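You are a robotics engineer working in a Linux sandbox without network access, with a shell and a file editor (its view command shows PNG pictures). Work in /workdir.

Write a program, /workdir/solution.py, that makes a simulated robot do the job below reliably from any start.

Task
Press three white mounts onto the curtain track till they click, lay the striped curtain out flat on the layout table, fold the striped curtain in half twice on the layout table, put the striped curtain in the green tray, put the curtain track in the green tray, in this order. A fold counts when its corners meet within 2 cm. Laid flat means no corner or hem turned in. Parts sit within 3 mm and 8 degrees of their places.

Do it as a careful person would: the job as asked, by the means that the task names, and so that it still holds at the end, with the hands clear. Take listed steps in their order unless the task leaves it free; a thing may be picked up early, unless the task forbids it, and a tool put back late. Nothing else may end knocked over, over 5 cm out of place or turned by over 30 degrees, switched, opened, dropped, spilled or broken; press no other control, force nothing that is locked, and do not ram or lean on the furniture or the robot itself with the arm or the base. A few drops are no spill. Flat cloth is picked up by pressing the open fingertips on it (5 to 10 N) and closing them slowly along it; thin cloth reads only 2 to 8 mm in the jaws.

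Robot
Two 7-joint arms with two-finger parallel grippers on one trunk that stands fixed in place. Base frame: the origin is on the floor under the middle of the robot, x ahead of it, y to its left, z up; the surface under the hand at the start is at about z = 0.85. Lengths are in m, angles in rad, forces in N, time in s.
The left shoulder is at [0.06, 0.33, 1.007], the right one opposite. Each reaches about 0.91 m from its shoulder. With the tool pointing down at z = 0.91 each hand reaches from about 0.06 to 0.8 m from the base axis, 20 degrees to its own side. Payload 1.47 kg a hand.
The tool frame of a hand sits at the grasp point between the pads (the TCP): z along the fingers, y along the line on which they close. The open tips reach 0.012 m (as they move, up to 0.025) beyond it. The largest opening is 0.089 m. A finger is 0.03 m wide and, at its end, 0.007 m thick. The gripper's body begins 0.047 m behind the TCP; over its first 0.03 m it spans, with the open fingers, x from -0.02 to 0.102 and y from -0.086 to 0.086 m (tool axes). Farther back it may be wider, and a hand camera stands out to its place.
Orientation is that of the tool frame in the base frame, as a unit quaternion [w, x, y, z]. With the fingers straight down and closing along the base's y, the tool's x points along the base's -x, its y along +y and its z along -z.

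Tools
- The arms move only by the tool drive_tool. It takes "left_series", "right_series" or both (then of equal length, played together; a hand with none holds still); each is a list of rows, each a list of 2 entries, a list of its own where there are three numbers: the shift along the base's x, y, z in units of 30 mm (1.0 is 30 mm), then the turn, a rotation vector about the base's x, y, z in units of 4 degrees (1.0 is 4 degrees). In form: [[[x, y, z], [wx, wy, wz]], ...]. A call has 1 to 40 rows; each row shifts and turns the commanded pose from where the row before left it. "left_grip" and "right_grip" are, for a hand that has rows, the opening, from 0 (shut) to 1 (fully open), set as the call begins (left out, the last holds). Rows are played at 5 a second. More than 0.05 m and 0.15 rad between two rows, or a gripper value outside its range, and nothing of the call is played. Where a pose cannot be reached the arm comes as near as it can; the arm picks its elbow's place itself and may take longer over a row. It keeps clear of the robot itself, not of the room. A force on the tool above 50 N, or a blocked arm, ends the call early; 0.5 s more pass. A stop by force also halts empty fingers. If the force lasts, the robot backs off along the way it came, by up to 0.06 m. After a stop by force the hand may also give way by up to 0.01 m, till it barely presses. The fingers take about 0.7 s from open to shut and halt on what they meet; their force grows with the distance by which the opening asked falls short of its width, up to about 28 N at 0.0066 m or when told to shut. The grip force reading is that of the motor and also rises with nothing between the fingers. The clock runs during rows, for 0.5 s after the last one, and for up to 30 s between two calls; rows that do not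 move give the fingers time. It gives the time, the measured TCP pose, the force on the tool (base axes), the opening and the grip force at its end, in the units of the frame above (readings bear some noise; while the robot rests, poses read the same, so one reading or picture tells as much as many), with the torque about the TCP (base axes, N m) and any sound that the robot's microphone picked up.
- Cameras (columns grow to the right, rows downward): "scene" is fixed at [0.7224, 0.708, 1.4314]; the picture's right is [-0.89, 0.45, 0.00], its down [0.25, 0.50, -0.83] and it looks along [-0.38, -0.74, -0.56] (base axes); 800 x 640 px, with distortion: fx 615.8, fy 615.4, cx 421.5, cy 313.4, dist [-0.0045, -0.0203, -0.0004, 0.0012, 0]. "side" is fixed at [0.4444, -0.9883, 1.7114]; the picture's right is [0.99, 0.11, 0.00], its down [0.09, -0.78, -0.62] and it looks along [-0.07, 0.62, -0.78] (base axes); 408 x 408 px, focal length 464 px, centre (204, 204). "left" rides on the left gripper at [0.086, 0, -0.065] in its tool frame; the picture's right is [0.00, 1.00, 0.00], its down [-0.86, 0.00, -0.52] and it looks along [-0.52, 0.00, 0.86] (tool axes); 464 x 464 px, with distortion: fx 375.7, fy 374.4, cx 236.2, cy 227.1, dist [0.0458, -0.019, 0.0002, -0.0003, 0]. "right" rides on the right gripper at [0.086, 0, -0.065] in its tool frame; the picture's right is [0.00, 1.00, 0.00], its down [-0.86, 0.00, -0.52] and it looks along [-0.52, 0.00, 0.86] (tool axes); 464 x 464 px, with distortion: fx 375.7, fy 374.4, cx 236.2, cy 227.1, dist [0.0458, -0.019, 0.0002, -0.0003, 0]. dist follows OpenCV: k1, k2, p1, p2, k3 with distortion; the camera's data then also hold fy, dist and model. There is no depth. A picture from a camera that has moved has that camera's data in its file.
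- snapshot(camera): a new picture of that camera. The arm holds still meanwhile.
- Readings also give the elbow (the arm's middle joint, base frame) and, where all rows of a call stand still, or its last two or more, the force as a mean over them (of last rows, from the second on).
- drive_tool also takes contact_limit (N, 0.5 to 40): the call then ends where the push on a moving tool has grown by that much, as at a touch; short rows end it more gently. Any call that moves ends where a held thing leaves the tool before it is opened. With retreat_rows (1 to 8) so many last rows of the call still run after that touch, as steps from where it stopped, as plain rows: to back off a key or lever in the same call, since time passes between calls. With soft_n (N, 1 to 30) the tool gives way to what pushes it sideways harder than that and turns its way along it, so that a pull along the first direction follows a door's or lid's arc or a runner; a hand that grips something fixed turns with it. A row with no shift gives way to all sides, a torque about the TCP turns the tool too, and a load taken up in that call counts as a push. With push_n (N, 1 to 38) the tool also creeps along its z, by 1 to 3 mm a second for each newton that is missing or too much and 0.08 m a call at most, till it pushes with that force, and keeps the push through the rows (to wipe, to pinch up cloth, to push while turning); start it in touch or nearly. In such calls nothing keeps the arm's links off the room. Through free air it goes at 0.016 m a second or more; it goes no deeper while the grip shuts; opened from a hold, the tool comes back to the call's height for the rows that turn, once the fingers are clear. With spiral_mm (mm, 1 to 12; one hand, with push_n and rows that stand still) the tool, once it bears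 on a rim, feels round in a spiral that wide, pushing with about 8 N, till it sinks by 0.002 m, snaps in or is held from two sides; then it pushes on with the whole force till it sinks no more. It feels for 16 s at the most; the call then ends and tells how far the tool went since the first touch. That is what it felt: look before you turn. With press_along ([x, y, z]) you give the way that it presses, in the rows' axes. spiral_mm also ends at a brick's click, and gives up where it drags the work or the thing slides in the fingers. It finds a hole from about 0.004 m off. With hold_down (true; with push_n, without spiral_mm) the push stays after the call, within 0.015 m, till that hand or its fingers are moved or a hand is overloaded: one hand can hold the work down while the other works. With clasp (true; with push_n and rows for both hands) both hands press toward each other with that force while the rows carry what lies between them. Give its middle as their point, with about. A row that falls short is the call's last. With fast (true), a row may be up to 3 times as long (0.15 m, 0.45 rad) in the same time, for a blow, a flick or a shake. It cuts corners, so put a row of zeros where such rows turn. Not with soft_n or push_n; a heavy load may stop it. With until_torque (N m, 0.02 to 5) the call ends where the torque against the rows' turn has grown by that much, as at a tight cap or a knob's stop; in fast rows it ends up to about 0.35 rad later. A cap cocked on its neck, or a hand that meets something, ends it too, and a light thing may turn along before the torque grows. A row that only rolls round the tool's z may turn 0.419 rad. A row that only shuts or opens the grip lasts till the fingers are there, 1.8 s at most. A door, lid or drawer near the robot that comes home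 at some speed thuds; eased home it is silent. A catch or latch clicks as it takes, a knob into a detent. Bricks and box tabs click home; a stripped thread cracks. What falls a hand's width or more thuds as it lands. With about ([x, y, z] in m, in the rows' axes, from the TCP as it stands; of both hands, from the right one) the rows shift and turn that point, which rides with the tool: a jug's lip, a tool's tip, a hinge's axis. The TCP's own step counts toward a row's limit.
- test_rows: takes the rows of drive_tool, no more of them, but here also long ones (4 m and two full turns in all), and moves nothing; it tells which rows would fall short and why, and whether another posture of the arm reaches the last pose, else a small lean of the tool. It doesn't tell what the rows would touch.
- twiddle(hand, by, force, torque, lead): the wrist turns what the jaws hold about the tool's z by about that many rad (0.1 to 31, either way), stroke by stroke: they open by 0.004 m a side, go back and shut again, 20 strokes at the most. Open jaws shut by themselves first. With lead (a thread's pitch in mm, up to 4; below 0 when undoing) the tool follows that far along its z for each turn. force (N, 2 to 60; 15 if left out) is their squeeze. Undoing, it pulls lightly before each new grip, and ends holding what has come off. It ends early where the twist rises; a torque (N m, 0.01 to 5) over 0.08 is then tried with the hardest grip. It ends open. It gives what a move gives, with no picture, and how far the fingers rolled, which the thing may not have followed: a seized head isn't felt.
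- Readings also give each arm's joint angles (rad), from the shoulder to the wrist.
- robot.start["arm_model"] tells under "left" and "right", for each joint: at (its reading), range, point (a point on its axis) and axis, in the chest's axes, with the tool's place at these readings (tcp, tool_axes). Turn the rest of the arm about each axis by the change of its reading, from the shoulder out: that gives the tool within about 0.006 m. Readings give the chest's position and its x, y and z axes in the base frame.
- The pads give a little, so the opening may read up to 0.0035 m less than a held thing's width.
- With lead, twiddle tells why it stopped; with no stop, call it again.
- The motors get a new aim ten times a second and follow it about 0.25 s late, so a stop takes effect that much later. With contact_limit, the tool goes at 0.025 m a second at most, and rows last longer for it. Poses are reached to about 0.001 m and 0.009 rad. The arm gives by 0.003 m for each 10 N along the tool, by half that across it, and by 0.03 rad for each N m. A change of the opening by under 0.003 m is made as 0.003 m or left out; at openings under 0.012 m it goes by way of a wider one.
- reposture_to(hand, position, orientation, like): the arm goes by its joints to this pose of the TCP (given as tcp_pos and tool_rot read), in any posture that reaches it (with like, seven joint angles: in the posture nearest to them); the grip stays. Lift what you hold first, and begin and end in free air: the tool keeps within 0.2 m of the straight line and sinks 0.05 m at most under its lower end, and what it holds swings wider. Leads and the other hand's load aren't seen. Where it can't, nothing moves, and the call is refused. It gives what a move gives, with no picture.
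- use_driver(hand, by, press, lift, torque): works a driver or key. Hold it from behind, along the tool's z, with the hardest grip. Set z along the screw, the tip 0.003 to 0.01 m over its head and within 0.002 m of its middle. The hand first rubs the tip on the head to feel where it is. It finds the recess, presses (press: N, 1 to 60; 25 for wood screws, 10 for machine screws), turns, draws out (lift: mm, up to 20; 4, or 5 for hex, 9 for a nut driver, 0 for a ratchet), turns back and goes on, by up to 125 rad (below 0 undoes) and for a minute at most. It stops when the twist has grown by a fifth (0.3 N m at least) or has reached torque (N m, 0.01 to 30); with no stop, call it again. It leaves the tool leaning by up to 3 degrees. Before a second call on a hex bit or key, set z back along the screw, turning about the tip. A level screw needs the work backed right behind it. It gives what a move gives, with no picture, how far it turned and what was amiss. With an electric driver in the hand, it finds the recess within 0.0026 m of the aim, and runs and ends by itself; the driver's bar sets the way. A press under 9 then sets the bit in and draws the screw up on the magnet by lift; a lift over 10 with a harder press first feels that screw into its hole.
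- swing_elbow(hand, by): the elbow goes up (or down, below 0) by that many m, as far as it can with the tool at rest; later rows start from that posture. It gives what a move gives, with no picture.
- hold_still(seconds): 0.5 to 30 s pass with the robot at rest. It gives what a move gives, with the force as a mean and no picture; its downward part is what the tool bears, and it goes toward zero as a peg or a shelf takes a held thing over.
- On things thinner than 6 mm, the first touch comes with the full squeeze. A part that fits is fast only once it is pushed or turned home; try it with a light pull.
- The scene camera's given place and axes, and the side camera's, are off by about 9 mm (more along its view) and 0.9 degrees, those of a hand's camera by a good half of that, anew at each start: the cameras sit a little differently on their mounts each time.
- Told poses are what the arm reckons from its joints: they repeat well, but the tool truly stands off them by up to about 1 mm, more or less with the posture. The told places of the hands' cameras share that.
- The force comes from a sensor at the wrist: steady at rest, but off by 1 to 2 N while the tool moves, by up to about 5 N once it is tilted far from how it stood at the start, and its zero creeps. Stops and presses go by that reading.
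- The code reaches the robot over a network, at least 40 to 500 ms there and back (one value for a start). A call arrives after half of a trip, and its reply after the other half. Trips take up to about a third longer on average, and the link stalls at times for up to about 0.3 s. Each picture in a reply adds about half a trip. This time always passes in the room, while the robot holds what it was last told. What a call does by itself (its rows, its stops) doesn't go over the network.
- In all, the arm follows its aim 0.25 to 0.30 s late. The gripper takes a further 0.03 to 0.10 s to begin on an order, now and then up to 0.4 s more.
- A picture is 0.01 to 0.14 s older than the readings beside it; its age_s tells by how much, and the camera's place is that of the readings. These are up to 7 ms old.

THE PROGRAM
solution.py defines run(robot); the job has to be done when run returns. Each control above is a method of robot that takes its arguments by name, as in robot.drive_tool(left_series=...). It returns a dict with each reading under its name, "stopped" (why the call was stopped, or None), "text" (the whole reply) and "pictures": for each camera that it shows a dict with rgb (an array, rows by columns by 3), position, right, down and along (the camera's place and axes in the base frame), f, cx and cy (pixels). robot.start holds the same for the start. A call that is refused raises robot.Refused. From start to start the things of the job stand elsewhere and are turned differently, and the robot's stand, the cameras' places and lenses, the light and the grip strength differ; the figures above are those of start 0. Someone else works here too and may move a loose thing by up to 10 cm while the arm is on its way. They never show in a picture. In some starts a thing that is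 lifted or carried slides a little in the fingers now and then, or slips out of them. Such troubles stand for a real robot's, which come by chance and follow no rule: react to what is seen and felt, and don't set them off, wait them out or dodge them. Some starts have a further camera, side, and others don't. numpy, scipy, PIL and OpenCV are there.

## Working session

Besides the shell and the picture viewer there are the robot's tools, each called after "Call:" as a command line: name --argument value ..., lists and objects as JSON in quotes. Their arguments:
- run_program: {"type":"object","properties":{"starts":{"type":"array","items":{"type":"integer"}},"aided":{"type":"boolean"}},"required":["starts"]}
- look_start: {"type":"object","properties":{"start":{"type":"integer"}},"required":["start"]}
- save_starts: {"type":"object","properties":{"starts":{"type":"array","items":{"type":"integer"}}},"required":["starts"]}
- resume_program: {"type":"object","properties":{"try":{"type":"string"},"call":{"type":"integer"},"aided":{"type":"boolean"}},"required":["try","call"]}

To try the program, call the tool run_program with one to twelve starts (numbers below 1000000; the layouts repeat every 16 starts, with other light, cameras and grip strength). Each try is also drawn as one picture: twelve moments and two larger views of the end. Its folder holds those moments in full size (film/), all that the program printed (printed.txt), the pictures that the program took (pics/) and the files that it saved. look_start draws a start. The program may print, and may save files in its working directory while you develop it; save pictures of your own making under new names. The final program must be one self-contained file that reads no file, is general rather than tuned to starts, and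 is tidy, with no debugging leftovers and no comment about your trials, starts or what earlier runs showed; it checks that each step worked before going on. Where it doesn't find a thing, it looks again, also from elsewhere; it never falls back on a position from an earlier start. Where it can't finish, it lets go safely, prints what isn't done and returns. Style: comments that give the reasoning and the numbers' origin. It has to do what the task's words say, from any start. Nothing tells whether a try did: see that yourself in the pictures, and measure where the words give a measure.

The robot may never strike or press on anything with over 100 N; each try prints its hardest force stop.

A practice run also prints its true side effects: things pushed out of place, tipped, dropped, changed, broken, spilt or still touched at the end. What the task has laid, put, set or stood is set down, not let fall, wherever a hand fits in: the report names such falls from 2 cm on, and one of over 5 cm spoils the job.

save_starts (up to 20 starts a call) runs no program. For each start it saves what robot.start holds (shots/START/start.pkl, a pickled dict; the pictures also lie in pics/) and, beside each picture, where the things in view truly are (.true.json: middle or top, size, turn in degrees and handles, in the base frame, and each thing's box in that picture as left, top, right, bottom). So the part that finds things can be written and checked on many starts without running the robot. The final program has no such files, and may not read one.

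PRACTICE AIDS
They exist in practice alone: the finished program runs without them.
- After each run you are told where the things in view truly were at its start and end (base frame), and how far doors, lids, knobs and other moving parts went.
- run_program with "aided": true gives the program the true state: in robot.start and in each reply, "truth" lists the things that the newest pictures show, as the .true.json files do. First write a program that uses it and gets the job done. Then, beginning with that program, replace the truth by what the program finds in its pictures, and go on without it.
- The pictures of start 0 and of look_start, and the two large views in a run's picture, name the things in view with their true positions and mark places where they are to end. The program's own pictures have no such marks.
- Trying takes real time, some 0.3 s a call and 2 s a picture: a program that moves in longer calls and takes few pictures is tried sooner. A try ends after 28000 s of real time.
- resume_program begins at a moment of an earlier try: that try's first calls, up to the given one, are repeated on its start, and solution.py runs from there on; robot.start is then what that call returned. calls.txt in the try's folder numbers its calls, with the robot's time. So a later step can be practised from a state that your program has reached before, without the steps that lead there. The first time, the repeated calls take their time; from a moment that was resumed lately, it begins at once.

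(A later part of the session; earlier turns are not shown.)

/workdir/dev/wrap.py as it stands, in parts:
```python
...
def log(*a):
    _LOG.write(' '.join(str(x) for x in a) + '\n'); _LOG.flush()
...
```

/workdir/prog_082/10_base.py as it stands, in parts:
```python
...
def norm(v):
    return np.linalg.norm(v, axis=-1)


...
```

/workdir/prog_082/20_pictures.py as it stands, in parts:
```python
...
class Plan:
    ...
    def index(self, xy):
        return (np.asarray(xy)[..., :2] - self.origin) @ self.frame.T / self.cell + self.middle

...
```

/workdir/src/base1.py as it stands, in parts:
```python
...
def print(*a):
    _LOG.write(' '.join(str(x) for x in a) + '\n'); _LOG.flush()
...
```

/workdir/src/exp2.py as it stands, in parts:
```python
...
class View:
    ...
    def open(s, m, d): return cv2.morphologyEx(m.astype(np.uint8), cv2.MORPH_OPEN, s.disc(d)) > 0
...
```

```bash
cd /workdir/dev; cat > fc.py <<'E'
import sys, re, ast, glob, numpy as np
np.set_printoptions(legacy='1.25', suppress=True, precision=2)
I = lambda v: ' '.join('%4d' % round(x) for x in v)
N = lambda v: np.array([-v[1], v[0]])
def vis(box):
    box = np.array(box); right, left = sorted(sorted(box, key=lambda xy: xy[0])[:2], key=lambda xy: xy[1])
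    along = (left - right) / np.linalg.norm(left - right)
    return along @ (box.mean(0) - (left + right) / 2) * 2
def order(c):
    n = np.argsort(c[:, 0]); near = sorted(n[:2], key=lambda i: -c[i, 1]); far = sorted(n[2:], key=lambda i: -c[i, 1]); return near + far
def shear(c):
    TL, TR, LL, LR = c[order(c)][:, :2]; al = (TL - TR + LL - LR); al /= np.linalg.norm(al)
    return al @ (LL + LR - TL - TR) / 2
for run in sys.argv[1:]:
  for f in sorted(glob.glob(f'/workdir/runs/{run}_start*/log.txt')):
    st = 0; c = None; box = None; P = []
    for l in open(f):
        if l.startswith('   T curtain'): c = np.array(ast.literal_eval(l[l.index('[['):l.index(']]') + 2])) * 1000
        if l.startswith('< cloth'):
            box = np.array(ast.literal_eval(l[l.index('[['):l.index(']]') + 2])) * 1000
            if st == 2 and len(P) >= 2:
                o = order(c0); d = (c - c0)[o]
                print(f.split('/')[-2].replace('_start', '.'), 'true %5.1f -> %5.1f' % (shear(c0), shear(c)), ' vis %5.1f -> %5.1f' % (vis(b0), vis(box)), 'hands dy', I([P[-1][h][1] - P[0][h][1] for h in 'lr']), ' corners dy', I(d[:, 1]), 'dx', I(d[:, 0]), 'near x', I(c0[o[:2], 0]), 'far x', I(c0[o[2:], 0])); st = 0
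        if l.startswith('> smooth'): st = 1; c0 = c; b0 = box; P = []
        if l.startswith('< smooth'): st = 2
        if st == 1 and l.startswith('[') and 'push_n' in l:
            P.append({h: np.array(ast.literal_eval(p)) * 1000 for h, p in re.findall(r'\| ([lr]) (\[[^\]]*\]) F', l)})
E
python fc.py 076 080 081; grep -n "smooth" ../runs/082_start100/log.txt ../runs/083_start200/log.txt | head
```

```text
(no output)
```

```bash
cd /workdir/dev; grep -n -A22 "^> smooth" ../runs/081_start46/log.txt | head -50 | cut -c1-260; cat wrap.py 2>/dev/null | head -80; cat build.sh
```

```text
353:> smooth
354-[89 drive l9 r9 {'fast': True, 'left_grip': 0.0, 'right_grip': 0.0} t=143 real 6]   | l [0.3324, 0.0809, 0.964] F[-0.1, 0.0, 0.2] w0.0 gf22.9 | r [0.3176, -0.1904, 0.9647] F[0.2, 0.0, -0.1] w0.0 gf22.1
355-   J l [0.7, -0.3, 0.0, 2.4, -0.0, 1.1, 0.7] e[0.02, 0.36, 1.3] r [0.2, -0.7, 0.3, 2.6, 0.2, 1.2, 0.4] e[-0.08, -0.34, 1.27]
356-   T curtain [[0.705, 0.101, 0.855], [0.311, 0.108, 0.853], [0.292, -0.22, 0.858], [0.705, -0.227, 0.854]] top 0.862 open 0.97
357-   T track [0.74, -0.41, 0.86] y90.0 t0; mount [0.193, 0.099, 0.057] y-26.0 t0; mount [0.689, 0.384, 0.861] y57.0 t0; mount [0.662, -0.169, 0.011] y102.0 t180;
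358-[90 drive l2 r2 {} t=144 real 3]   | l [0.3327, 0.0823, 0.9458] F[-0.2, -0.4, 0.3] w0.0 gf22.4 | r [0.3174, -0.1908, 0.9446] F[0.3, 0.3, -0.2] w0.0 gf22.1
359-   J l [0.7, -0.3, 0.0, 2.4, 0.0, 1.0, 0.7] e[0.03, 0.36, 1.3] r [0.2, -0.6, 0.3, 2.6, 0.2, 1.1, 0.4] e[-0.07, -0.34, 1.27]
360-   T curtain [[0.705, 0.101, 0.855], [0.311, 0.108, 0.853], [0.292, -0.22, 0.858], [0.705, -0.227, 0.854]] top 0.862 open 0.97
361-   T track [0.74, -0.41, 0.86] y90.0 t0; mount [0.193, 0.099, 0.057] y-26.0 t0; mount [0.689, 0.384, 0.861] y57.0 t0; mount [0.662, -0.169, 0.011] y102.0 t180;
362-[91 drive l3 r3 {} t=146 real 3]   | l [0.3318, 0.0821, 0.8781] F[0.0, 0.0, 0.2] w0.0 gf22.4 | r [0.3175, -0.1907, 0.8796] F[0.1, 0.0, -0.1] w0.0 gf22.4
363-   J l [0.7, -0.2, 0.0, 2.5, 0.0, 0.8, 0.7] e[0.05, 0.34, 1.31] r [0.2, -0.5, 0.3, 2.8, 0.2, 0.9, 0.4] e[-0.05, -0.33, 1.29]
364-   T curtain [[0.705, 0.101, 0.855], [0.311, 0.108, 0.853], [0.292, -0.22, 0.858], [0.705, -0.227, 0.854]] top 0.862 open 0.97
365-   T track [0.74, -0.41, 0.86] y90.0 t0; mount [0.193, 0.099, 0.057] y-26.0 t0; mount [0.689, 0.384, 0.861] y57.0 t0; mount [0.662, -0.169, 0.011] y102.0 t180;
366-[92 drive l2 r2 {'push_n': 6} t=146 real 6]   | l [0.3323, 0.0817, 0.8757] F[-0.5, 0.2, 3.3] w0.0 gf22.2 | r [0.3178, -0.1905, 0.8757] F[-0.1, -0.4, 3.4] w0.0 gf22.4
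367-   J l [0.7, -0.2, 0.0, 2.5, 0.0, 0.8, 0.7] e[0.05, 0.33, 1.3] r [0.2, -0.5, 0.3, 2.8, 0.2, 0.9, 0.4] e[-0.04, -0.33, 1.29]
368-   T curtain [[0.705, 0.101, 0.855], [0.311, 0.107, 0.853], [0.292, -0.219, 0.859], [0.705, -0.227, 0.854]] top 0.862 open 0.97
369-   T track [0.74, -0.41, 0.86] y90.0 t0; mount [0.193, 0.099, 0.057] y-26.0 t0; mount [0.689, 0.384, 0.861] y57.0 t0; mount [0.662, -0.169, 0.011] y102.0 t180;
370-[93 drive l12 r12 {'push_n': 6} t=150 real 25]   | l [0.3361, 0.1278, 0.8758] F[-0.8, -4.5, 6.1] w0.0 gf22.4 | r [0.3202, -0.1586, 0.8756] F[0.5, 1.2, 5.9] w0.0 gf22.4
371-   J l [0.7, -0.3, -0.0, 2.6, -0.0, 0.8, 0.6] e[0.03, 0.35, 1.3] r [0.2, -0.4, 0.4, 2.7, 0.2, 0.8, 0.5] e[-0.02, -0.33, 1.29]
372-   T curtain [[0.719, 0.102, 0.854], [0.317, 0.15, 0.853], [0.294, -0.187, 0.858], [0.688, -0.223, 0.854]] top 0.865 open 0.96
373-   T track [0.74, -0.41, 0.86] y90.0 t0; mount [0.193, 0.099, 0.057] y-26.0 t0; mount [0.689, 0.384, 0.861] y57.0 t0; mount [0.662, -0.169, 0.011] y102.0 t180;
374-[94 drive l3 r3 {} t=151 real 7]   | l [0.3344, 0.131, 0.961] F[0.1, -0.3, -0.2] w0.0 gf22.9 | r [0.3191, -0.1603, 0.9614] F[0.4, 0.2, -0.4] w0.0 gf21.9
375-   J l [0.7, -0.4, -0.0, 2.5, -0.0, 1.1, 0.6] e[-0.0, 0.38, 1.29] r [0.2, -0.6, 0.3, 2.6, 0.2, 1.1, 0.5] e[-0.06, -0.34, 1.28]
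--
717:> smooth
718-[174 drive l9 r9 {'fast': True, 'left_grip': 0.0, 'right_grip': 0.0} t=294 real 5]   | l [0.3097, 0.0552, 0.9646] F[-0.3, -0.6, -0.3] w0.0 gf18.9 | r [0.3319, -0.2239, 0.9642] F[0.4, 0.1, 0.0] w0.0 gf22.8
719-   J l [1.1, -0.3, -0.3, 2.4, -0.1, 1.1, 1.0] e[0.05, 0.38, 1.3] r [-0.1, -0.7, 0.4, 2.6, 0.3, 1.2, 0.0] e[-0.08, -0.3, 1.26]
720-   T curtain [[0.31, -0.251, 0.851], [0.699, -0.211, 0.851], [0.695, 0.097, 0.86], [0.286, 0.081, 0.851]] top 0.867 open 0.97
721-   T track [0.74, -0.41, 0.86] y90.0 t0; mount [0.193, 0.099, 0.057] y-26.0 t0; mount [0.689, 0.384, 0.861] y57.0 t0; mount [0.662, -0.169, 0.011] y102.0 t180;
722-[175 drive l2 r2 {} t=295 real 2]   | l [0.3096, 0.0546, 0.9455] F[-0.3, -0.3, -0.2] w0.0 gf19.5 | r [0.3324, -0.2236, 0.9457] F[0.1, 0.3, 0.0] w0.0 gf22.8
723-   J l [1.1, -0.3, -0.3, 2.4, -0.1, 1.0, 1.0] e[0.06, 0.38, 1.3] r [-0.1, -0.7, 0.4, 2.6, 0.3, 1.1, 0.0] e[-0.08, -0.3, 1.27]
724-   T curtain [[0.31, -0.251, 0.851], [0.699, -0.211, 0.851], [0.695, 0.097, 0.86], [0.286, 0.081, 0.851]] top 0.867 open 0.97
725-   T track [0.74, -0.41, 0.86] y90.0 t0; mount [0.193, 0.099, 0.057] y-26.0 t0; mount [0.689, 0.384, 0.861] y57.0 t0; mount [0.662, -0.169, 0.011] y102.0 t180;
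726-[176 drive l3 r3 {} t=296 real 3]   | l [0.3099, 0.0547, 0.8783] F[-0.2, -0.7, -0.3] w0.0 gf19.4 | r [0.3323, -0.2239, 0.8793] F[0.3, 0.1, -0.1] w0.0 gf22.6
727-   J l [1.1, -0.2, -0.3, 2.5, -0.1, 0.8, 1.0] e[0.07, 0.35, 1.3] r [-0.1, -0.6, 0.5, 2.8, 0.3, 0.9, 0.0] e[-0.05, -0.29, 1.28]
728-   T curtain [[0.31, -0.251, 0.851], [0.699, -0.211, 0.851], [0.695, 0.097, 0.86], [0.286, 0.081, 0.852]] top 0.867 open 0.97
729-   T track [0.74, -0.41, 0.86] y90.0 t0; mount [0.193, 0.099, 0.057] y-26.0 t0; mount [0.689, 0.384, 0.861] y57.0 t0; mount [0.662, -0.169, 0.011] y102.0 t180;
730-[177 drive l2 r2 {'push_n': 6} t=298 real 5]   | l [0.31, 0.0546, 0.8756] F[-0.8, 0.2, 4.4] w0.0 gf19.4 | r [0.3328, -0.2238, 0.8755] F[-0.6, -0.1, 4.6] w0.0 gf22.8
731-   J l [1.1, -0.2, -0.3, 2.5, -0.1, 0.8, 1.0] e[0.07, 0.34, 1.3] r [-0.1, -0.5, 0.5, 2.8, 0.3, 0.9, 0.0] e[-0.05, -0.3, 1.28]
732-   T curtain [[0.31, -0.251, 0.851], [0.699, -0.211, 0.851], [0.695, 0.097, 0.86], [0.286, 0.081, 0.852]] top 0.867 open 0.97
733-   T track [0.74, -0.41, 0.86] y90.0 t0; mount [0.193, 0.099, 0.057] y-26.0 t0; mount [0.689, 0.384, 0.861] y57.0 t0; mount [0.662, -0.169, 0.011] y102.0 t180;
734-[178 drive l4 r4 {'push_n': 6} t=299 real 9]   | l [0.3094, 0.062, 0.8757] F[-1.1, -2.7, 6.5] w0.0 gf19.1 | r [0.3348, -0.231, 0.8756] F[0.4, 4.1, 5.2] w0.0 gf22.8
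735-   J l [1.1, -0.2, -0.3, 2.6, -0.1, 0.8, 1.0] e[0.07, 0.35, 1.3] r [-0.1, -0.6, 0.5, 2.8, 0.3, 0.9, 0.0] e[-0.05, -0.3, 1.28]
736-   T curtain [[0.312, -0.255, 0.855], [0.699, -0.211, 0.851], [0.695, 0.097, 0.86], [0.288, 0.08, 0.862]] top 0.867 open 0.97
737-   T track [0.74, -0.41, 0.86] y90.0 t0; mount [0.193, 0.099, 0.057] y-26.0 t0; mount [0.689, 0.384, 0.861] y57.0 t0; mount [0.662, -0.169, 0.011] y102.0 t180;
738-[179 drive l3 r3 {} t=300 real 6]   | l [0.309, 0.0647, 0.9609] F[-0.3, -0.4, -0.3] w0.0 gf19.2 | r [0.3335, -0.2331, 0.9615] F[0.3, 0.2, -0.4] w0.0 gf22.4
739-   J l [1.1, -0.4, -0.3, 2.4, -0.1, 1.1, 1.0] e[0.05, 0.39, 1.3] r [-0.1, -0.7, 0.4, 2.6, 0.3, 1.2, 0.0] e[-0.09, -0.3, 1.26]
--
1093:> smooth
1094-[262 drive l9 r9 {'fast': True, 'left_grip': 0.0, 'right_grip': 0.0} t=447 real 4]   | l [0.3174, 0.0918, 0.965] F[-0.9, -0.8, 0.0] w0.0 gf22.9 | r [0.3133, -0.1813, 0.965] F[0.1, 0.0, -0.1] w0.0 gf21.9


# ======================= DEV WRAPPER (not part of the final program)
import os, time, traceback, builtins, functools
_LOG = open('log.txt', 'w')
START = int(os.getcwd().split('start')[-1]) if 'start' in os.getcwd() else 0
def log(*a):
    _LOG.write(' '.join(str(x) for x in a) + '\n'); _LOG.flush()
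np.set_printoptions(precision=4, suppress=True, legacy='1.25')
class _Proxy:
    def __init__(s, r): s.r = r; s.start = r.start; s.Refused = r.Refused; s.n = 0; s.clock = r.start.get('clock', 0); s.truth = r.start.get('truth')
    def __getattr__(s, name):
        def f(**kw):
            t = time.time(); r = getattr(s.r, name)(**kw); s.n += 1
            opts = {k: (round(v, 2) if isinstance(v, float) else v) for k, v in kw.items() if not k.endswith('series') and k not in ('position', 'orientation', 'like')}
            rows = [f'{k[0]}{len(v)}' for k, v in kw.items() if k.endswith('series')]
            extra = [l[:150] for l in r['text'].split('\n') if not l.startswith(('left', 'right', 'chest', 'clock', 'taken', 'stopped'))]
            line = f'[{s.n} {name[:5]} {" ".join(rows)} {opts} t={r.get("clock", s.clock):.0f} real {time.time() - t:.0f}] {(r["stopped"] or "")[:90]} {" ".join(extra)}'
            s.clock = r.get('clock', s.clock)
            if 'left_tcp_pos' in r:
                for h in HANDS:
                    if r[h + '_tcp_pos'][2] < 0.96 or r[h + '_grip_force'] > 5 or r['stopped']:
                        line += f' | {h[0]} {r[h + "_tcp_pos"]} F{r[h + "_contact_force"]} w{r[h + "_grip_width"]} gf{r[h + "_grip_force"]}'
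            log(line)
            if 'left_elbow' in r and name != 'snapshot': log('   J', *[f"{h[0]} {np.round(r[h + '_joint angles'], 1).tolist()} e{np.round(r[h + '_elbow'], 2).tolist()}" for h in HANDS])
            if r.get('truth'):
                s.truth = r['truth']
                for t in r['truth']:
                    if t['name'] == 'striped curtain': log('   T curtain', t['own_corners'], 'top', t['top_z'], 'open', t['lies_open'])
                log('   T', *[f"{t['name'][-5:]} {t['centre']} y{t.get('yaw')} t{t.get('tilt')};" for t in r['truth'] if t['name'] in ('track mount', 'curtain track')])
            return r
        return f
def _trace(cls, *names):
    for name in names:
        def deco(fn, name=name):
            @functools.wraps(fn)
            def g(*a, **k):
                log('>', name, *[x for x in a[1:] if isinstance(x, (str, int, float, Pose, Track))]); r = fn(*a, **k)
                if isinstance(r, (bool, Track, np.ndarray, tuple)) or cls is None: log('<', name, r)
                if isinstance(r, Scene): log('< scene', r.track, 'loose', [(m.head[:2].round(4).tolist(), *([] if m.upright() else [m.axis.round(2).tolist()])) for m in r.loose], 'bare', r.bare, 'edge', r.table.edge)
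                if isinstance(r, Cloth):
                    q = r.quadrangle(); log('< cloth', 'flaw %.3f %.3f %.4f' % (r.flaw(0), r.flaw(1), r.flaw(2)), 'rag %.3f' % q[1], 'box', q[0].round(3).tolist(), 'corners', [(c.xy.round(3).tolist(), int(c.taped), int(c.clear)) for c in r.corners()])
                return r
            return g
        if cls is None: globals()[name] = deco(globals()[name])
        elif hasattr(cls, name): setattr(cls, name, deco(getattr(cls, name)))
def resumed(robot, name):
    import pickle
    errors, d = pickle.load(open(f'/workdir/runs/{name}/state.pkl', 'rb'))
    table = Table.__new__(Table); table.__dict__.update(d); table.plan = Plan.__new__(Plan); table.plan.__dict__.update(d['plan'])
    arms = Arms(robot); arms.errors = errors; arms.clicks = 3
    if 'left_tcp_pos' not in arms.readings: arms.call('hold_still', seconds=0.5)
    return arms, table
def counter():
    n = int(open('/workdir/dev/counter').read()); open('/workdir/dev/counter', 'w').write(str(n + 1)); return n
def see(arms, text=''):
    arms.call('snapshot', camera='scene')
    for t in arms.readings.get('truth') or []:
        if t['name'] == 'striped curtain': 
            c = np.array(t['own_corners']); print(text, (c * 1000).round().astype(int).tolist(), t['top_z'], t['lies_open'], 'gaps', [int(1000 * norm(c[i] - c[j])) for i in range(4) for j in range(i) if norm(c[i] - c[j]) < 0.1]); return c
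#VARIANTS
_trace(TrackWork, 'survey', 'move_track', 'take', 'fit_one', 'stand_mount', 'seat', 'press', 'press_all', 'into_tray', 'right_mount')
_trace(CurtainWork, 'look', 'pinch', 'drag', 'lay', 'fold', 'spread', 'tow', 'swivel', 'pull_aside', 'lay_flat', 'unfold')
_trace(None, 'find_stud', 'find_held_mount', 'find_tray')
_run = run
def run(robot):
    global PROXY
    PROXY = _Proxy(robot)
    try: _run(PROXY)
    except Exception: log(traceback.format_exc()); print(traceback.format_exc()[-300:])
    log('END cpu', time.process_time())
#!/bin/bash
# usage: build.sh [variant file]
cd /workdir
python3 - "$1" <<'PY'
import sys, glob
s = ''.join(open(f).read() for f in sorted(glob.glob('prog/*.py')))
w = open('dev/wrap.py').read().replace('#VARIANTS', open(sys.argv[1]).read() if sys.argv[1] else '')
open('solution.py', 'w').write(s + w)
compile(s + w, 'solution.py', 'exec')
PY
python3 -m pyflakes solution.py 2>/dev/null | head
```

```bash
cd /workdir/dev; python - <<'E'
s = open('fc.py').read()
s = s[:s.index("        if l.startswith('> smooth')")] + '''        if l.startswith('[') and "{'push_n': 6}" in l:
            if st == 0: st = 2; c0 = c; b0 = box; P = []
            P.append({h: np.array(ast.literal_eval(p)) * 1000 for h, p in re.findall(r'\\| ([lr]) (\\[[^\\]]*\\]) F', l)})
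'''
s = s.replace("o = order(c0); d", "if c is None: print(f.split('/')[-2].replace('_start', '.'), ' vis %5.1f -> %5.1f' % (vis(b0), vis(box)), 'hands dy', I([P[-1][h][1] - P[0][h][1] for h in 'lr'])); st = 0; continue\n                o = order(c0); d")
open('fc.py', 'w').write(s)
E
python fc.py 076 080 081 083 082
```

```text
076.36 true   7.5 ->  -0.0  vis  17.2 ->   2.1 hands dy   37   22  corners dy   35   32    0    1 dx    5  -11   10  -15 near x  256  252 far x  658  666
076.40 true  10.4 ->   3.2  vis  13.7 ->   7.9 hands dy   26   11  corners dy   24   19   -2    2 dx    4   -8    4   -7 near x  269  251 far x  676  662
076.45 true  -0.0 ->  -5.0  vis  13.4 ->   2.8 hands dy   38   22  corners dy   30   28    2    4 dx    5   -8    9  -12 near x  261  245 far x  659  658
076.46 true   5.7 ->  -1.3  vis  10.5 ->   0.2 hands dy   25   11  corners dy   22   18   -1    1 dx    4   -6    5   -6 near x  310  299 far x  715  712
076.49 true   2.4 ->  -4.2  vis  13.5 ->  -0.4 hands dy   38   22  corners dy   30   28    0    5 dx    6   -6    9  -11 near x  260  250 far x  664  662
076.56 true   9.3 ->   3.4  vis  11.0 ->   2.9 hands dy   27   11  corners dy   21   18   -1    3 dx    3   -6    4   -7 near x  268  256 far x  673  667
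076.61 true   3.0 ->  -3.3  vis   9.9 ->   4.1 hands dy   26   11  corners dy   21   15   -1    2 dx    3   -5    4   -6 near x  247  240 far x  654  653
076.62 true   5.5 ->  -0.7  vis  11.2 ->   1.9 hands dy   37   22  corners dy   33   28    0    4 dx    4  -12    8  -12 near x  302  301 far x  704  709
076.63 true   1.0 ->  -0.6  vis  12.5 ->   7.8 hands dy   26   11  corners dy   18   13    1    1 dx    3   -6    6   -6 near x  256  251 far x  648  666
076.65 true   4.3 ->  -1.1  vis  14.5 ->   2.7 hands dy   37   21  corners dy   28   26   -2    5 dx    4   -8    9  -11 near x  264  255 far x  668  666
076.66 true  -8.9 -> -16.6  vis   9.0 ->   0.7 hands dy   26   11  corners dy   20   17    1    1 dx    2   -7    0   -7 near x  195  195 far x  586  607
080.36 true  11.1 ->  -0.3  vis  13.5 ->  -3.8 hands dy   46   31  corners dy   44   41    1    4 dx    3  -14    9  -20 near x  261  252 far x  665  665
080.40 true   7.6 ->  -0.5  vis  13.5 ->   0.1 hands dy   47   32  corners dy   42   39    0    4 dx    5  -14   11  -19 near x  257  248 far x  658  662
080.45 true   0.2 ->  -6.4  vis  14.0 ->  -4.8 hands dy   47   32  corners dy   37   35    3    6 dx    4   -9   10  -17 near x  260  250 far x  662  662
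080.46 true   7.2 ->  -0.2  vis  11.7 ->  -2.2 hands dy   42   27  corners dy   40   35   -1    5 dx    7  -12    9  -17 near x  307  294 far x  711  707
080.49 true   4.3 ->  -4.0  vis  14.9 ->  -2.2 hands dy   47   32  corners dy   39   39    2    8 dx    6   -8   12  -15 near x  256  247 far x  659  661
080.56 true   2.1 ->  -5.9  vis  14.4 ->  -2.8 hands dy   47   32  corners dy   40   39   -1    5 dx    5  -13   11  -18 near x  261  253 far x  663  666
080.58 true   0.5 ->  -3.9  vis  10.9 ->   1.4 hands dy   39   24  corners dy   30   27   -2    4 dx    5   -9    9  -14 near x  302  294 far x  705  709
080.61 true   1.0 ->  -6.5  vis  12.5 ->  -2.1 hands dy   44   29  corners dy   37   35    1    6 dx    5  -11   10  -14 near x  257  251 far x  660  662
080.62 true   4.9 ->  -4.1  vis  13.8 ->  -2.8 hands dy   47   32  corners dy   42   40   -1    4 dx    5  -13   11  -20 near x  304  298 far x  704  711
080.63 true   4.6 ->  -1.7  vis  11.5 ->  -1.9 hands dy   44   29  corners dy   37   34    0    5 dx    4  -12    9  -18 near x  263  252 far x  666  664
080.65 true   2.5 ->  -7.6  vis  14.0 ->  -3.6 hands dy   46   32  corners dy   42   39    0    6 dx    7  -10   12  -15 near x  260  251 far x  662  663
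080.66 true  -4.3 -> -12.1  vis  11.7 ->  -4.1 hands dy   44   30  corners dy   38   37    0    4 dx    4  -12   10  -19 near x  206  201 far x  605  613
081.36 true  -3.4 -> -10.8  vis  12.6 ->  -2.9 hands dy   42   27  corners dy   39   37    3    3 dx    6  -12    8  -19 near x  265  252 far x  662  666
081.36 true  -9.2 -> -10.9  vis   1.0 ->   1.1 hands dy   11   -2  corners dy    6    6    0    0 dx    0   -3    0   -4 near x  261  254 far x  659  668
081.40 true  11.5 ->   2.8  vis  19.0 ->   5.6 hands dy   47   32  corners dy   44   41   -1    4 dx    4  -16   11  -21 near x  257  246 far x  656  663
081.40 true  11.3 ->  23.8  vis  -0.8 ->  22.4 hands dy    7   -7  corners dy   49   54   13   18 dx    6  -44  -14  -44 near x  262  253 far x  650  665
081.45 true -10.9 -> -17.4  vis  14.8 ->  -3.5 hands dy   46   32  corners dy   39   35    0    5 dx    5  -11   11  -18 near x  255  247 far x  648  659
081.45 true  -0.1 ->   4.2  vis  -8.8 ->   1.0 hands dy  -18  -34  corners dy  -21  -26   -9   -7 dx   -6    4   -8   10 near x  258  257 far x  585  580
081.46 true   4.7 ->  -1.3  vis  14.6 ->   0.3 hands dy   46   32  corners dy   41   40    2    4 dx    7  -12   14  -18 near x  311  292 far x  705  705
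081.46 true  10.5 ->  12.5  vis  -0.6 ->   2.5 hands dy    7   -7  corners dy   -2   -3    0    0 dx    0    1    0    0 near x  286  310 far x  695  699
081.46 true -15.3 -> -10.7  vis  -2.0 ->  -1.3 hands dy   -1  -17  corners dy   -5   -9    0    0 dx   -1    2    0    1 near x  298  292 far x  698  702
081.49 true   0.8 ->  -8.9  vis  14.4 ->  -5.7 hands dy   47   31  corners dy   41   40    4    9 dx    4   -9   11  -15 near x  256  252 far x  658  664
081.56 true   3.9 ->  -4.7  vis  12.9 ->  -5.1 hands dy   46   31  corners dy   40   35    1    4 dx    3  -10   11  -19 near x  260  250 far x  657  664
081.58 true   1.9 ->  -5.2  vis  14.0 ->   0.7 hands dy   47   32  corners dy   43   42   -2    5 dx    5  -17   11  -21 near x  306  301 far x  708  714
081.61 true   1.9 ->  -5.8  vis  13.9 ->  -0.2 hands dy   48   31  corners dy   37   36    2    7 dx    5   -9   11  -14 near x  261  253 far x  663  663
081.62 true  -0.3 ->  -5.7  vis  10.2 ->  -0.7 hands dy   39   24  corners dy   34   33    1    3 dx    3  -13   10  -16 near x  301  300 far x  701  713
081.62 true  -2.1 ->   9.4  vis  -4.9 ->   3.7 hands dy   -9  -24  corners dy  -15  -16    1    0 dx   -4    3    0    0 near x  306  301 far x  707  706
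081.63 true   6.0 ->  -2.9  vis   9.3 ->   4.6 hands dy   32   18  corners dy   27   23   -2    3 dx    5  -12    4   -4 near x  271  261 far x  674  662
081.63 true  10.0 ->   4.9  vis   2.4 ->   3.8 hands dy   14    0  corners dy   30   23    5    7 dx   -5  -20   -4  -14 near x  260  248 far x  657  652
081.65 true   1.1 ->  -5.7  vis  13.2 ->  -1.8 hands dy   44   29  corners dy   39   38    4    8 dx    6   -9    9  -17 near x  253  242 far x  658  656
081.66 true  -3.3 -> -10.3  vis  11.0 ->  -4.5 hands dy   40   24  corners dy   33   32   -1    4 dx    4   -9    9  -17 near x  208  204 far x  609  616
083.200 true  -3.5 -> -10.0  vis  10.9 ->  -4.0 hands dy   36   21  corners dy   31   30   -1    3 dx    6   -9    9  -13 near x  271  256 far x  669  667
083.201 true  12.3 ->   1.7  vis  20.9 ->   5.8 hands dy   47   32  corners dy   41   41    0   -2 dx    6  -15   11  -18 near x  204  190 far x  605  601
083.202 true   9.6 ->   0.5  vis  20.8 ->   5.2 hands dy   46   32  corners dy   43   43   -2    2 dx    5  -16   14  -19 near x  304  295 far x  701  709
083.203 true   3.7 ->  -4.8  vis   9.1 ->  -1.3 hands dy   34   19  corners dy   29   25   -1    1 dx    3   -9    7  -11 near x  312  298 far x  709  708
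083.205 true   9.5 ->   2.7  vis   6.7 ->  -0.7 hands dy   28   13  corners dy   25   21    0    4 dx    3  -10    2   -8 near x  253  261 far x  667  663
083.206 true   1.1 ->  -4.9  vis  12.7 ->  -4.4 hands dy   43   29  corners dy   40   36   -1    3 dx    5  -12   14  -19 near x  304  297 far x  703  709
083.207 true   0.9 ->  -5.3  vis  13.5 ->  -3.4 hands dy   46   30  corners dy   41   39   -1    5 dx    6  -14   11  -20 near x  260  254 far x  664  667
083.208 true   3.2 ->  -3.4  vis  17.1 ->  -3.8 hands dy   47   33  corners dy   38   38    0    4 dx    3  -13   13  -18 near x  212  204 far x  611  617
083.209 true   9.0 ->   0.3  vis  12.0 ->  -2.6 hands dy   43   28  corners dy   41   36    0    5 dx    4  -13   11  -16 near x  258  253 far x  661  666
083.210 true   0.5 ->  -7.3  vis  14.3 ->  -5.5 hands dy   47   32  corners dy   39   36   -2    4 dx    6  -11   11  -18 near x  215  209 far x  618  620
083.211 true   5.1 ->   5.1  vis  12.7 ->  -4.6 hands dy   46   32  corners dy    0    0    0    0 dx    0    0    0    0 near x  307  299 far x  708  711
082.100  vis  13.9 ->  -1.5 hands dy   47   32
082.101  vis  14.5 ->   3.3 hands dy   46   32
082.102  vis  13.8 ->   3.6 hands dy   44   30
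082.102  vis -11.7 ->  -4.8 hands dy  -30  -45
082.102  vis  -4.3 ->   2.2 hands dy   -3  -19
082.103  vis  12.0 ->  -2.8 hands dy   43   28
082.104  vis  11.7 ->  -1.4 hands dy   43   28
082.105  vis   8.6 ->  -1.5 hands dy   34   17
082.106  vis  11.8 ->  -2.3 hands dy   40   27
082.107  vis  13.5 ->  -7.0 hands dy   48   32
082.108  vis  12.1 ->  -1.3 hands dy   43   29
082.109  vis  15.9 ->  -0.5 hands dy   47   32
082.110  vis  13.3 ->  -0.3 hands dy   47   30
082.110  vis  -2.5 ->   0.9 hands dy   -2  -17
082.110  vis   2.4 ->   1.6 hands dy   15    0
082.111  vis  14.5 ->   0.2 hands dy   46   31
```

```bash
cd /workdir/runs; grep -o "^\[[0-9]* .*real [0-9]*\]" 083_start204/log.txt | awk '{v=$NF; gsub("]","",v); if (v+0>25) print}' | head; for s in 200 201 203 207 208 209 210 211; do echo "== $s"; awk '/^> tow/{f=1} f' 083_start$s/log.txt | grep -E "^(\[|<|>)" | sed -E 's/\{[^}]*\}//; s/ +/ /g' | cut -c1-150 | grep -vE "drive l[0-9]+ r[0-9]+ .*real [0-9]+\] $" | sed -n '1,24p' | grep -E "w[0-9]|^<|^>" | sed -E 's/F\[[^]]*\]//' | tail -14; done 2>/dev/null | head -130
```

```text
== 200
> tow 0.026
> pinch
[148 drive r2 t=266 real 3] | r [0.3854, -0.1334, 0.9448]  w0.0401 gf0.0
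[149 drive r3 t=268 real 3] | r [0.386, -0.1346, 0.8793]  w0.0401 gf0.0
[150 drive r2 t=269 real 7] | r [0.3864, -0.1339, 0.8758]  w0.0405 gf0.4
[151 drive r1 t=270 real 12] | r [0.3854, -0.1288, 0.8765]  w0.0303 gf0.4
[152 drive r1 t=272 real 15] | r [0.3855, -0.1241, 0.8765]  w0.0197 gf0.1
[153 drive r1 t=273 real 22] | r [0.3849, -0.1189, 0.877]  w0.0109 gf3.5
[154 drive r1 t=275 real 24] | r [0.3844, -0.1144, 0.8767]  w0.0041 gf8.5
[155 drive r3 t=276 real 22] | r [0.3832, -0.1143, 0.881]  w0.0041 gf7.6
< pinch True
[156 drive r6 t=278 real 42] | r [0.4135, -0.1822, 0.9833]  w0.0041 gf7.8
[157 drive r12 t=282 real 57] | r [0.4369, -0.41, 0.9893]  w0.0041 gf7.6
== 201
[130 drive r1 t=276 real 13] | r [0.3376, -0.1192, 0.877]  w0.0075 gf2.9
[131 drive r1 t=278 real 13] | r [0.3371, -0.1141, 0.8769]  w0.0021 gf19.4
[132 drive r3 t=280 real 16] | r [0.336, -0.1147, 0.8816]  w0.0021 gf17.9
[133 drive r1 t=281 real 12] | r [0.3381, -0.1141, 0.879]  w0.0021 gf18.6
[134 drive r2 t=283 real 17] | r [0.338, -0.1139, 0.877]  w0.0021 gf19.3
[135 drive r1 t=285 real 24] | r [0.3388, -0.1237, 0.8776]  w0.0192 gf0.6
[136 drive r1 t=286 real 12] | r [0.3378, -0.1334, 0.8764]  w0.0396 gf1.6
[137 drive r1 t=288 real 15] | r [0.3381, -0.1439, 0.8741]  w0.0579 gf1.2
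< pinch False
> look 1.2
< cloth flaw 0.207 0.134 0.0148 rag 0.010 box [[0.24, -0.138], [0.439, -0.129], [0.441, 0.04], [0.224, 0.031]] corners [([0.248, -0.141], 0, 0), ([0.4
> find_tray
< find_tray Tray(centre=array([ 0.386, -0.38 ]), angle=8.203651381271133e-08)
> tow 0.029
== 203
> tow 0.026
> pinch
[156 drive r2 t=301 real 2] stops so far: 1, the hardest at 50 N | r [0.431, -0.1324, 0.9451]  w0.0396 gf0.0
[157 drive r3 t=302 real 5] stops so far: 1, the hardest at 50 N | r [0.432, -0.1315, 0.8793]  w0.0396 gf0.0
[158 drive r2 t=303 real 10] stops so far: 1, the hardest at 50 N | r [0.4328, -0.1308, 0.8761]  w0.0401 gf0.8
[159 drive r1 t=304 real 13] stops so far: 1, the hardest at 50 N | r [0.4329, -0.1274, 0.8767]  w0.0305 gf0.6
[160 drive r1 t=306 real 12] stops so far: 1, the hardest at 50 N | r [0.4321, -0.1234, 0.8771]  w0.0197 gf0.0
[161 drive r1 t=307 real 19] stops so far: 1, the hardest at 50 N | r [0.4321, -0.117, 0.8777]  w0.0115 gf5.9
[162 drive r1 t=309 real 22] stops so far: 1, the hardest at 50 N | r [0.4315, -0.1123, 0.8771]  w0.0041 gf9.9
[163 drive r3 t=311 real 28] stops so far: 1, the hardest at 50 N | r [0.4294, -0.1112, 0.8812]  w0.0036 gf8.2
< pinch True
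[164 drive r9 t=314 real 36] stops so far: 1, the hardest at 50 N | r [0.4609, -0.2616, 0.9895]  w0.0036 gf7.9
[165 drive r12 t=318 real 39] stops so far: 1, the hardest at 50 N | r [0.4837, -0.5591, 0.9905]  w0.0036 gf8.0
== 207
[148 drive r1 t=244 real 10] | r [0.4506, -0.0079, 0.8763]  w0.0095 gf0.1
[149 drive r1 t=245 real 11] | r [0.4459, -0.0081, 0.8762]  w0.002 gf8.7
[150 drive r3 t=246 real 8] | r [0.4439, -0.009, 0.8806]  w0.002 gf8.3
[151 drive r1 t=247 real 6] | r [0.4458, -0.0078, 0.8784]  w0.002 gf8.4
[152 drive r2 t=249 real 8] | r [0.4464, -0.0077, 0.876]  w0.002 gf7.9
[153 drive r1 t=250 real 10] | r [0.4557, -0.0077, 0.8765]  w0.0192 gf0.1
[154 drive r1 t=252 real 8] | r [0.464, -0.0077, 0.8758]  w0.0395 gf0.9
[155 drive r1 t=253 real 8] | r [0.4743, -0.0093, 0.8727]  w0.058 gf0.9
< pinch False
> look 1.2
< cloth flaw 0.125 0.034 0.1037 rag 0.014 box [[0.266, -0.148], [0.473, -0.162], [0.472, 0.148], [0.271, 0.152]] corners [([0.266, -0.146], 1, 1), ([0
> find_tray
< find_tray Tray(centre=array([ 0.436, -0.382]), angle=0.0)
> tow 0.029
== 208
[145 drive r1 t=248 real 9] | r [0.334, -0.1259, 0.8765]  w0.0299 gf0.8
[146 drive r1 t=250 real 9] | r [0.3333, -0.1217, 0.8767]  w0.0203 gf0.3
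[147 drive r1 t=251 real 11] | r [0.3329, -0.1163, 0.8771]  w0.0119 gf9.3
[148 drive r1 t=252 real 7] | r [0.3328, -0.1123, 0.8771]  w0.0099 gf27.7
[149 drive r3 t=253 real 9] | r [0.3309, -0.1132, 0.8814]  w0.0093 gf25.4
< pinch True
[150 drive r9 t=256 real 29] | r [0.3613, -0.2892, 0.9898]  w0.0084 gf23.6
[151 drive r14 t=260 real 36] | r [0.3846, -0.6062, 0.9894]  w0.0084 gf23.5
[152 drive r4 t=262 real 17] | r [0.385, -0.6572, 0.895]  w0.0084 gf23.6
[153 drive r1 t=263 real 9] | r [0.385, -0.6569, 0.895]  w0.0597 gf0.0
> look 1.2
< cloth flaw 0.248 0.175 0.0479 rag 0.016 box [[0.324, -0.655], [0.444, -0.693], [0.487, -0.528], [0.289, -0.5]] corners [([0.314, -0.636], 0, 0), ([0
> find_tray
< find_tray Tray(centre=array([ 0.385, -0.58 ]), angle=0.0)
== 209
[140 drive r1 t=228 real 10] | r [0.382, -0.1274, 0.8763]  w0.0307 gf0.4
[141 drive r1 t=229 real 6] | r [0.3811, -0.1225, 0.8767]  w0.0201 gf0.1
[142 drive r1 t=230 real 6] | r [0.3813, -0.1168, 0.8772]  w0.0112 gf3.3
[143 drive r1 t=231 real 11] | r [0.3808, -0.1121, 0.8767]  w0.004 gf9.0
[144 drive r3 t=233 real 14] | r [0.3796, -0.1122, 0.8812]  w0.0037 gf8.7
< pinch True
[145 drive r7 t=235 real 30] | r [0.4102, -0.2076, 0.9907]  w0.0037 gf8.2
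[146 drive r12 t=238 real 38] | r [0.4342, -0.4576, 0.9895]  w0.0037 gf8.3
[147 drive r4 t=239 real 17] | r [0.4333, -0.507, 0.8954]  w0.0037 gf8.2
[148 drive r1 t=241 real 18] | r [0.4332, -0.5069, 0.8952]  w0.0601 gf0.0
> look 1.2
< cloth flaw 0.203 0.130 0.0030 rag 0.002 box [[0.338, -0.557], [0.542, -0.547], [0.536, -0.379], [0.33, -0.388]] corners [([0.339, -0.556], 0, 0), ([
> find_tray
< find_tray Tray(centre=array([ 0.434, -0.429]), angle=0.0)
== 210
[143 drive r1 t=254 real 12] | r [0.3411, -0.12, 0.8773]  w0.0084 gf4.3
[144 drive r1 t=255 real 6] | r [0.3427, -0.1151, 0.8775]  w0.0084 gf4.5
[145 drive r3 t=256 real 10] | r [0.3409, -0.1155, 0.8821]  w0.0023 gf21.1
[146 drive r1 t=257 real 7] | r [0.3426, -0.1142, 0.879]  w0.0023 gf20.8
[147 drive r2 t=258 real 12] | r [0.3433, -0.1137, 0.8774]  w0.0023 gf21.2
[148 drive r1 t=259 real 9] | r [0.3428, -0.1231, 0.8776]  w0.0197 gf0.7
[149 drive r1 t=261 real 9] | r [0.3413, -0.1337, 0.8765]  w0.0389 gf1.4
[150 drive r1 t=262 real 6] | r [0.3408, -0.1446, 0.8741]  w0.0583 gf0.4
< pinch False
> look 1.2
< cloth flaw 0.203 0.130 0.0130 rag 0.009 box [[0.24, -0.132], [0.444, -0.137], [0.457, 0.036], [0.242, 0.035]] corners [([0.243, -0.135], 0, 0), ([0.
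> find_tray
< find_tray Tray(centre=array([ 0.385, -0.432]), angle=8.159781580629042e-08)
> tow 0.029
== 211
> tow 0.026
> pinch
[142 drive r2 t=264 real 2] | r [0.4317, -0.1323, 0.9457]  w0.0396 gf0.0
[143 drive r3 t=265 real 3] | r [0.4313, -0.1329, 0.8795]  w0.0396 gf0.0
[144 drive r2 t=266 real 6] | r [0.4324, -0.1321, 0.8761]  w0.0396 gf0.4
[145 drive r1 t=267 real 7] | r [0.4319, -0.128, 0.8765]  w0.03 gf0.2
[146 drive r1 t=269 real 13] | r [0.4316, -0.1225, 0.8768]  w0.0204 gf0.1
[147 drive r1 t=271 real 14] | r [0.432, -0.1182, 0.8772]  w0.0108 gf4.7
[148 drive r1 t=272 real 13] | r [0.4319, -0.1125, 0.8769]  w0.0032 gf27.3
[149 drive r3 t=273 real 14] | r [0.4301, -0.1123, 0.8818]  w0.0032 gf27.1
< pinch True
[150 drive r9 t=276 real 41] | r [0.4605, -0.2635, 0.9892]  w0.0032 gf27.3
[151 drive r12 t=279 real 69] | r [0.4845, -0.5583, 0.9905]  w0.0032 gf26.9
```

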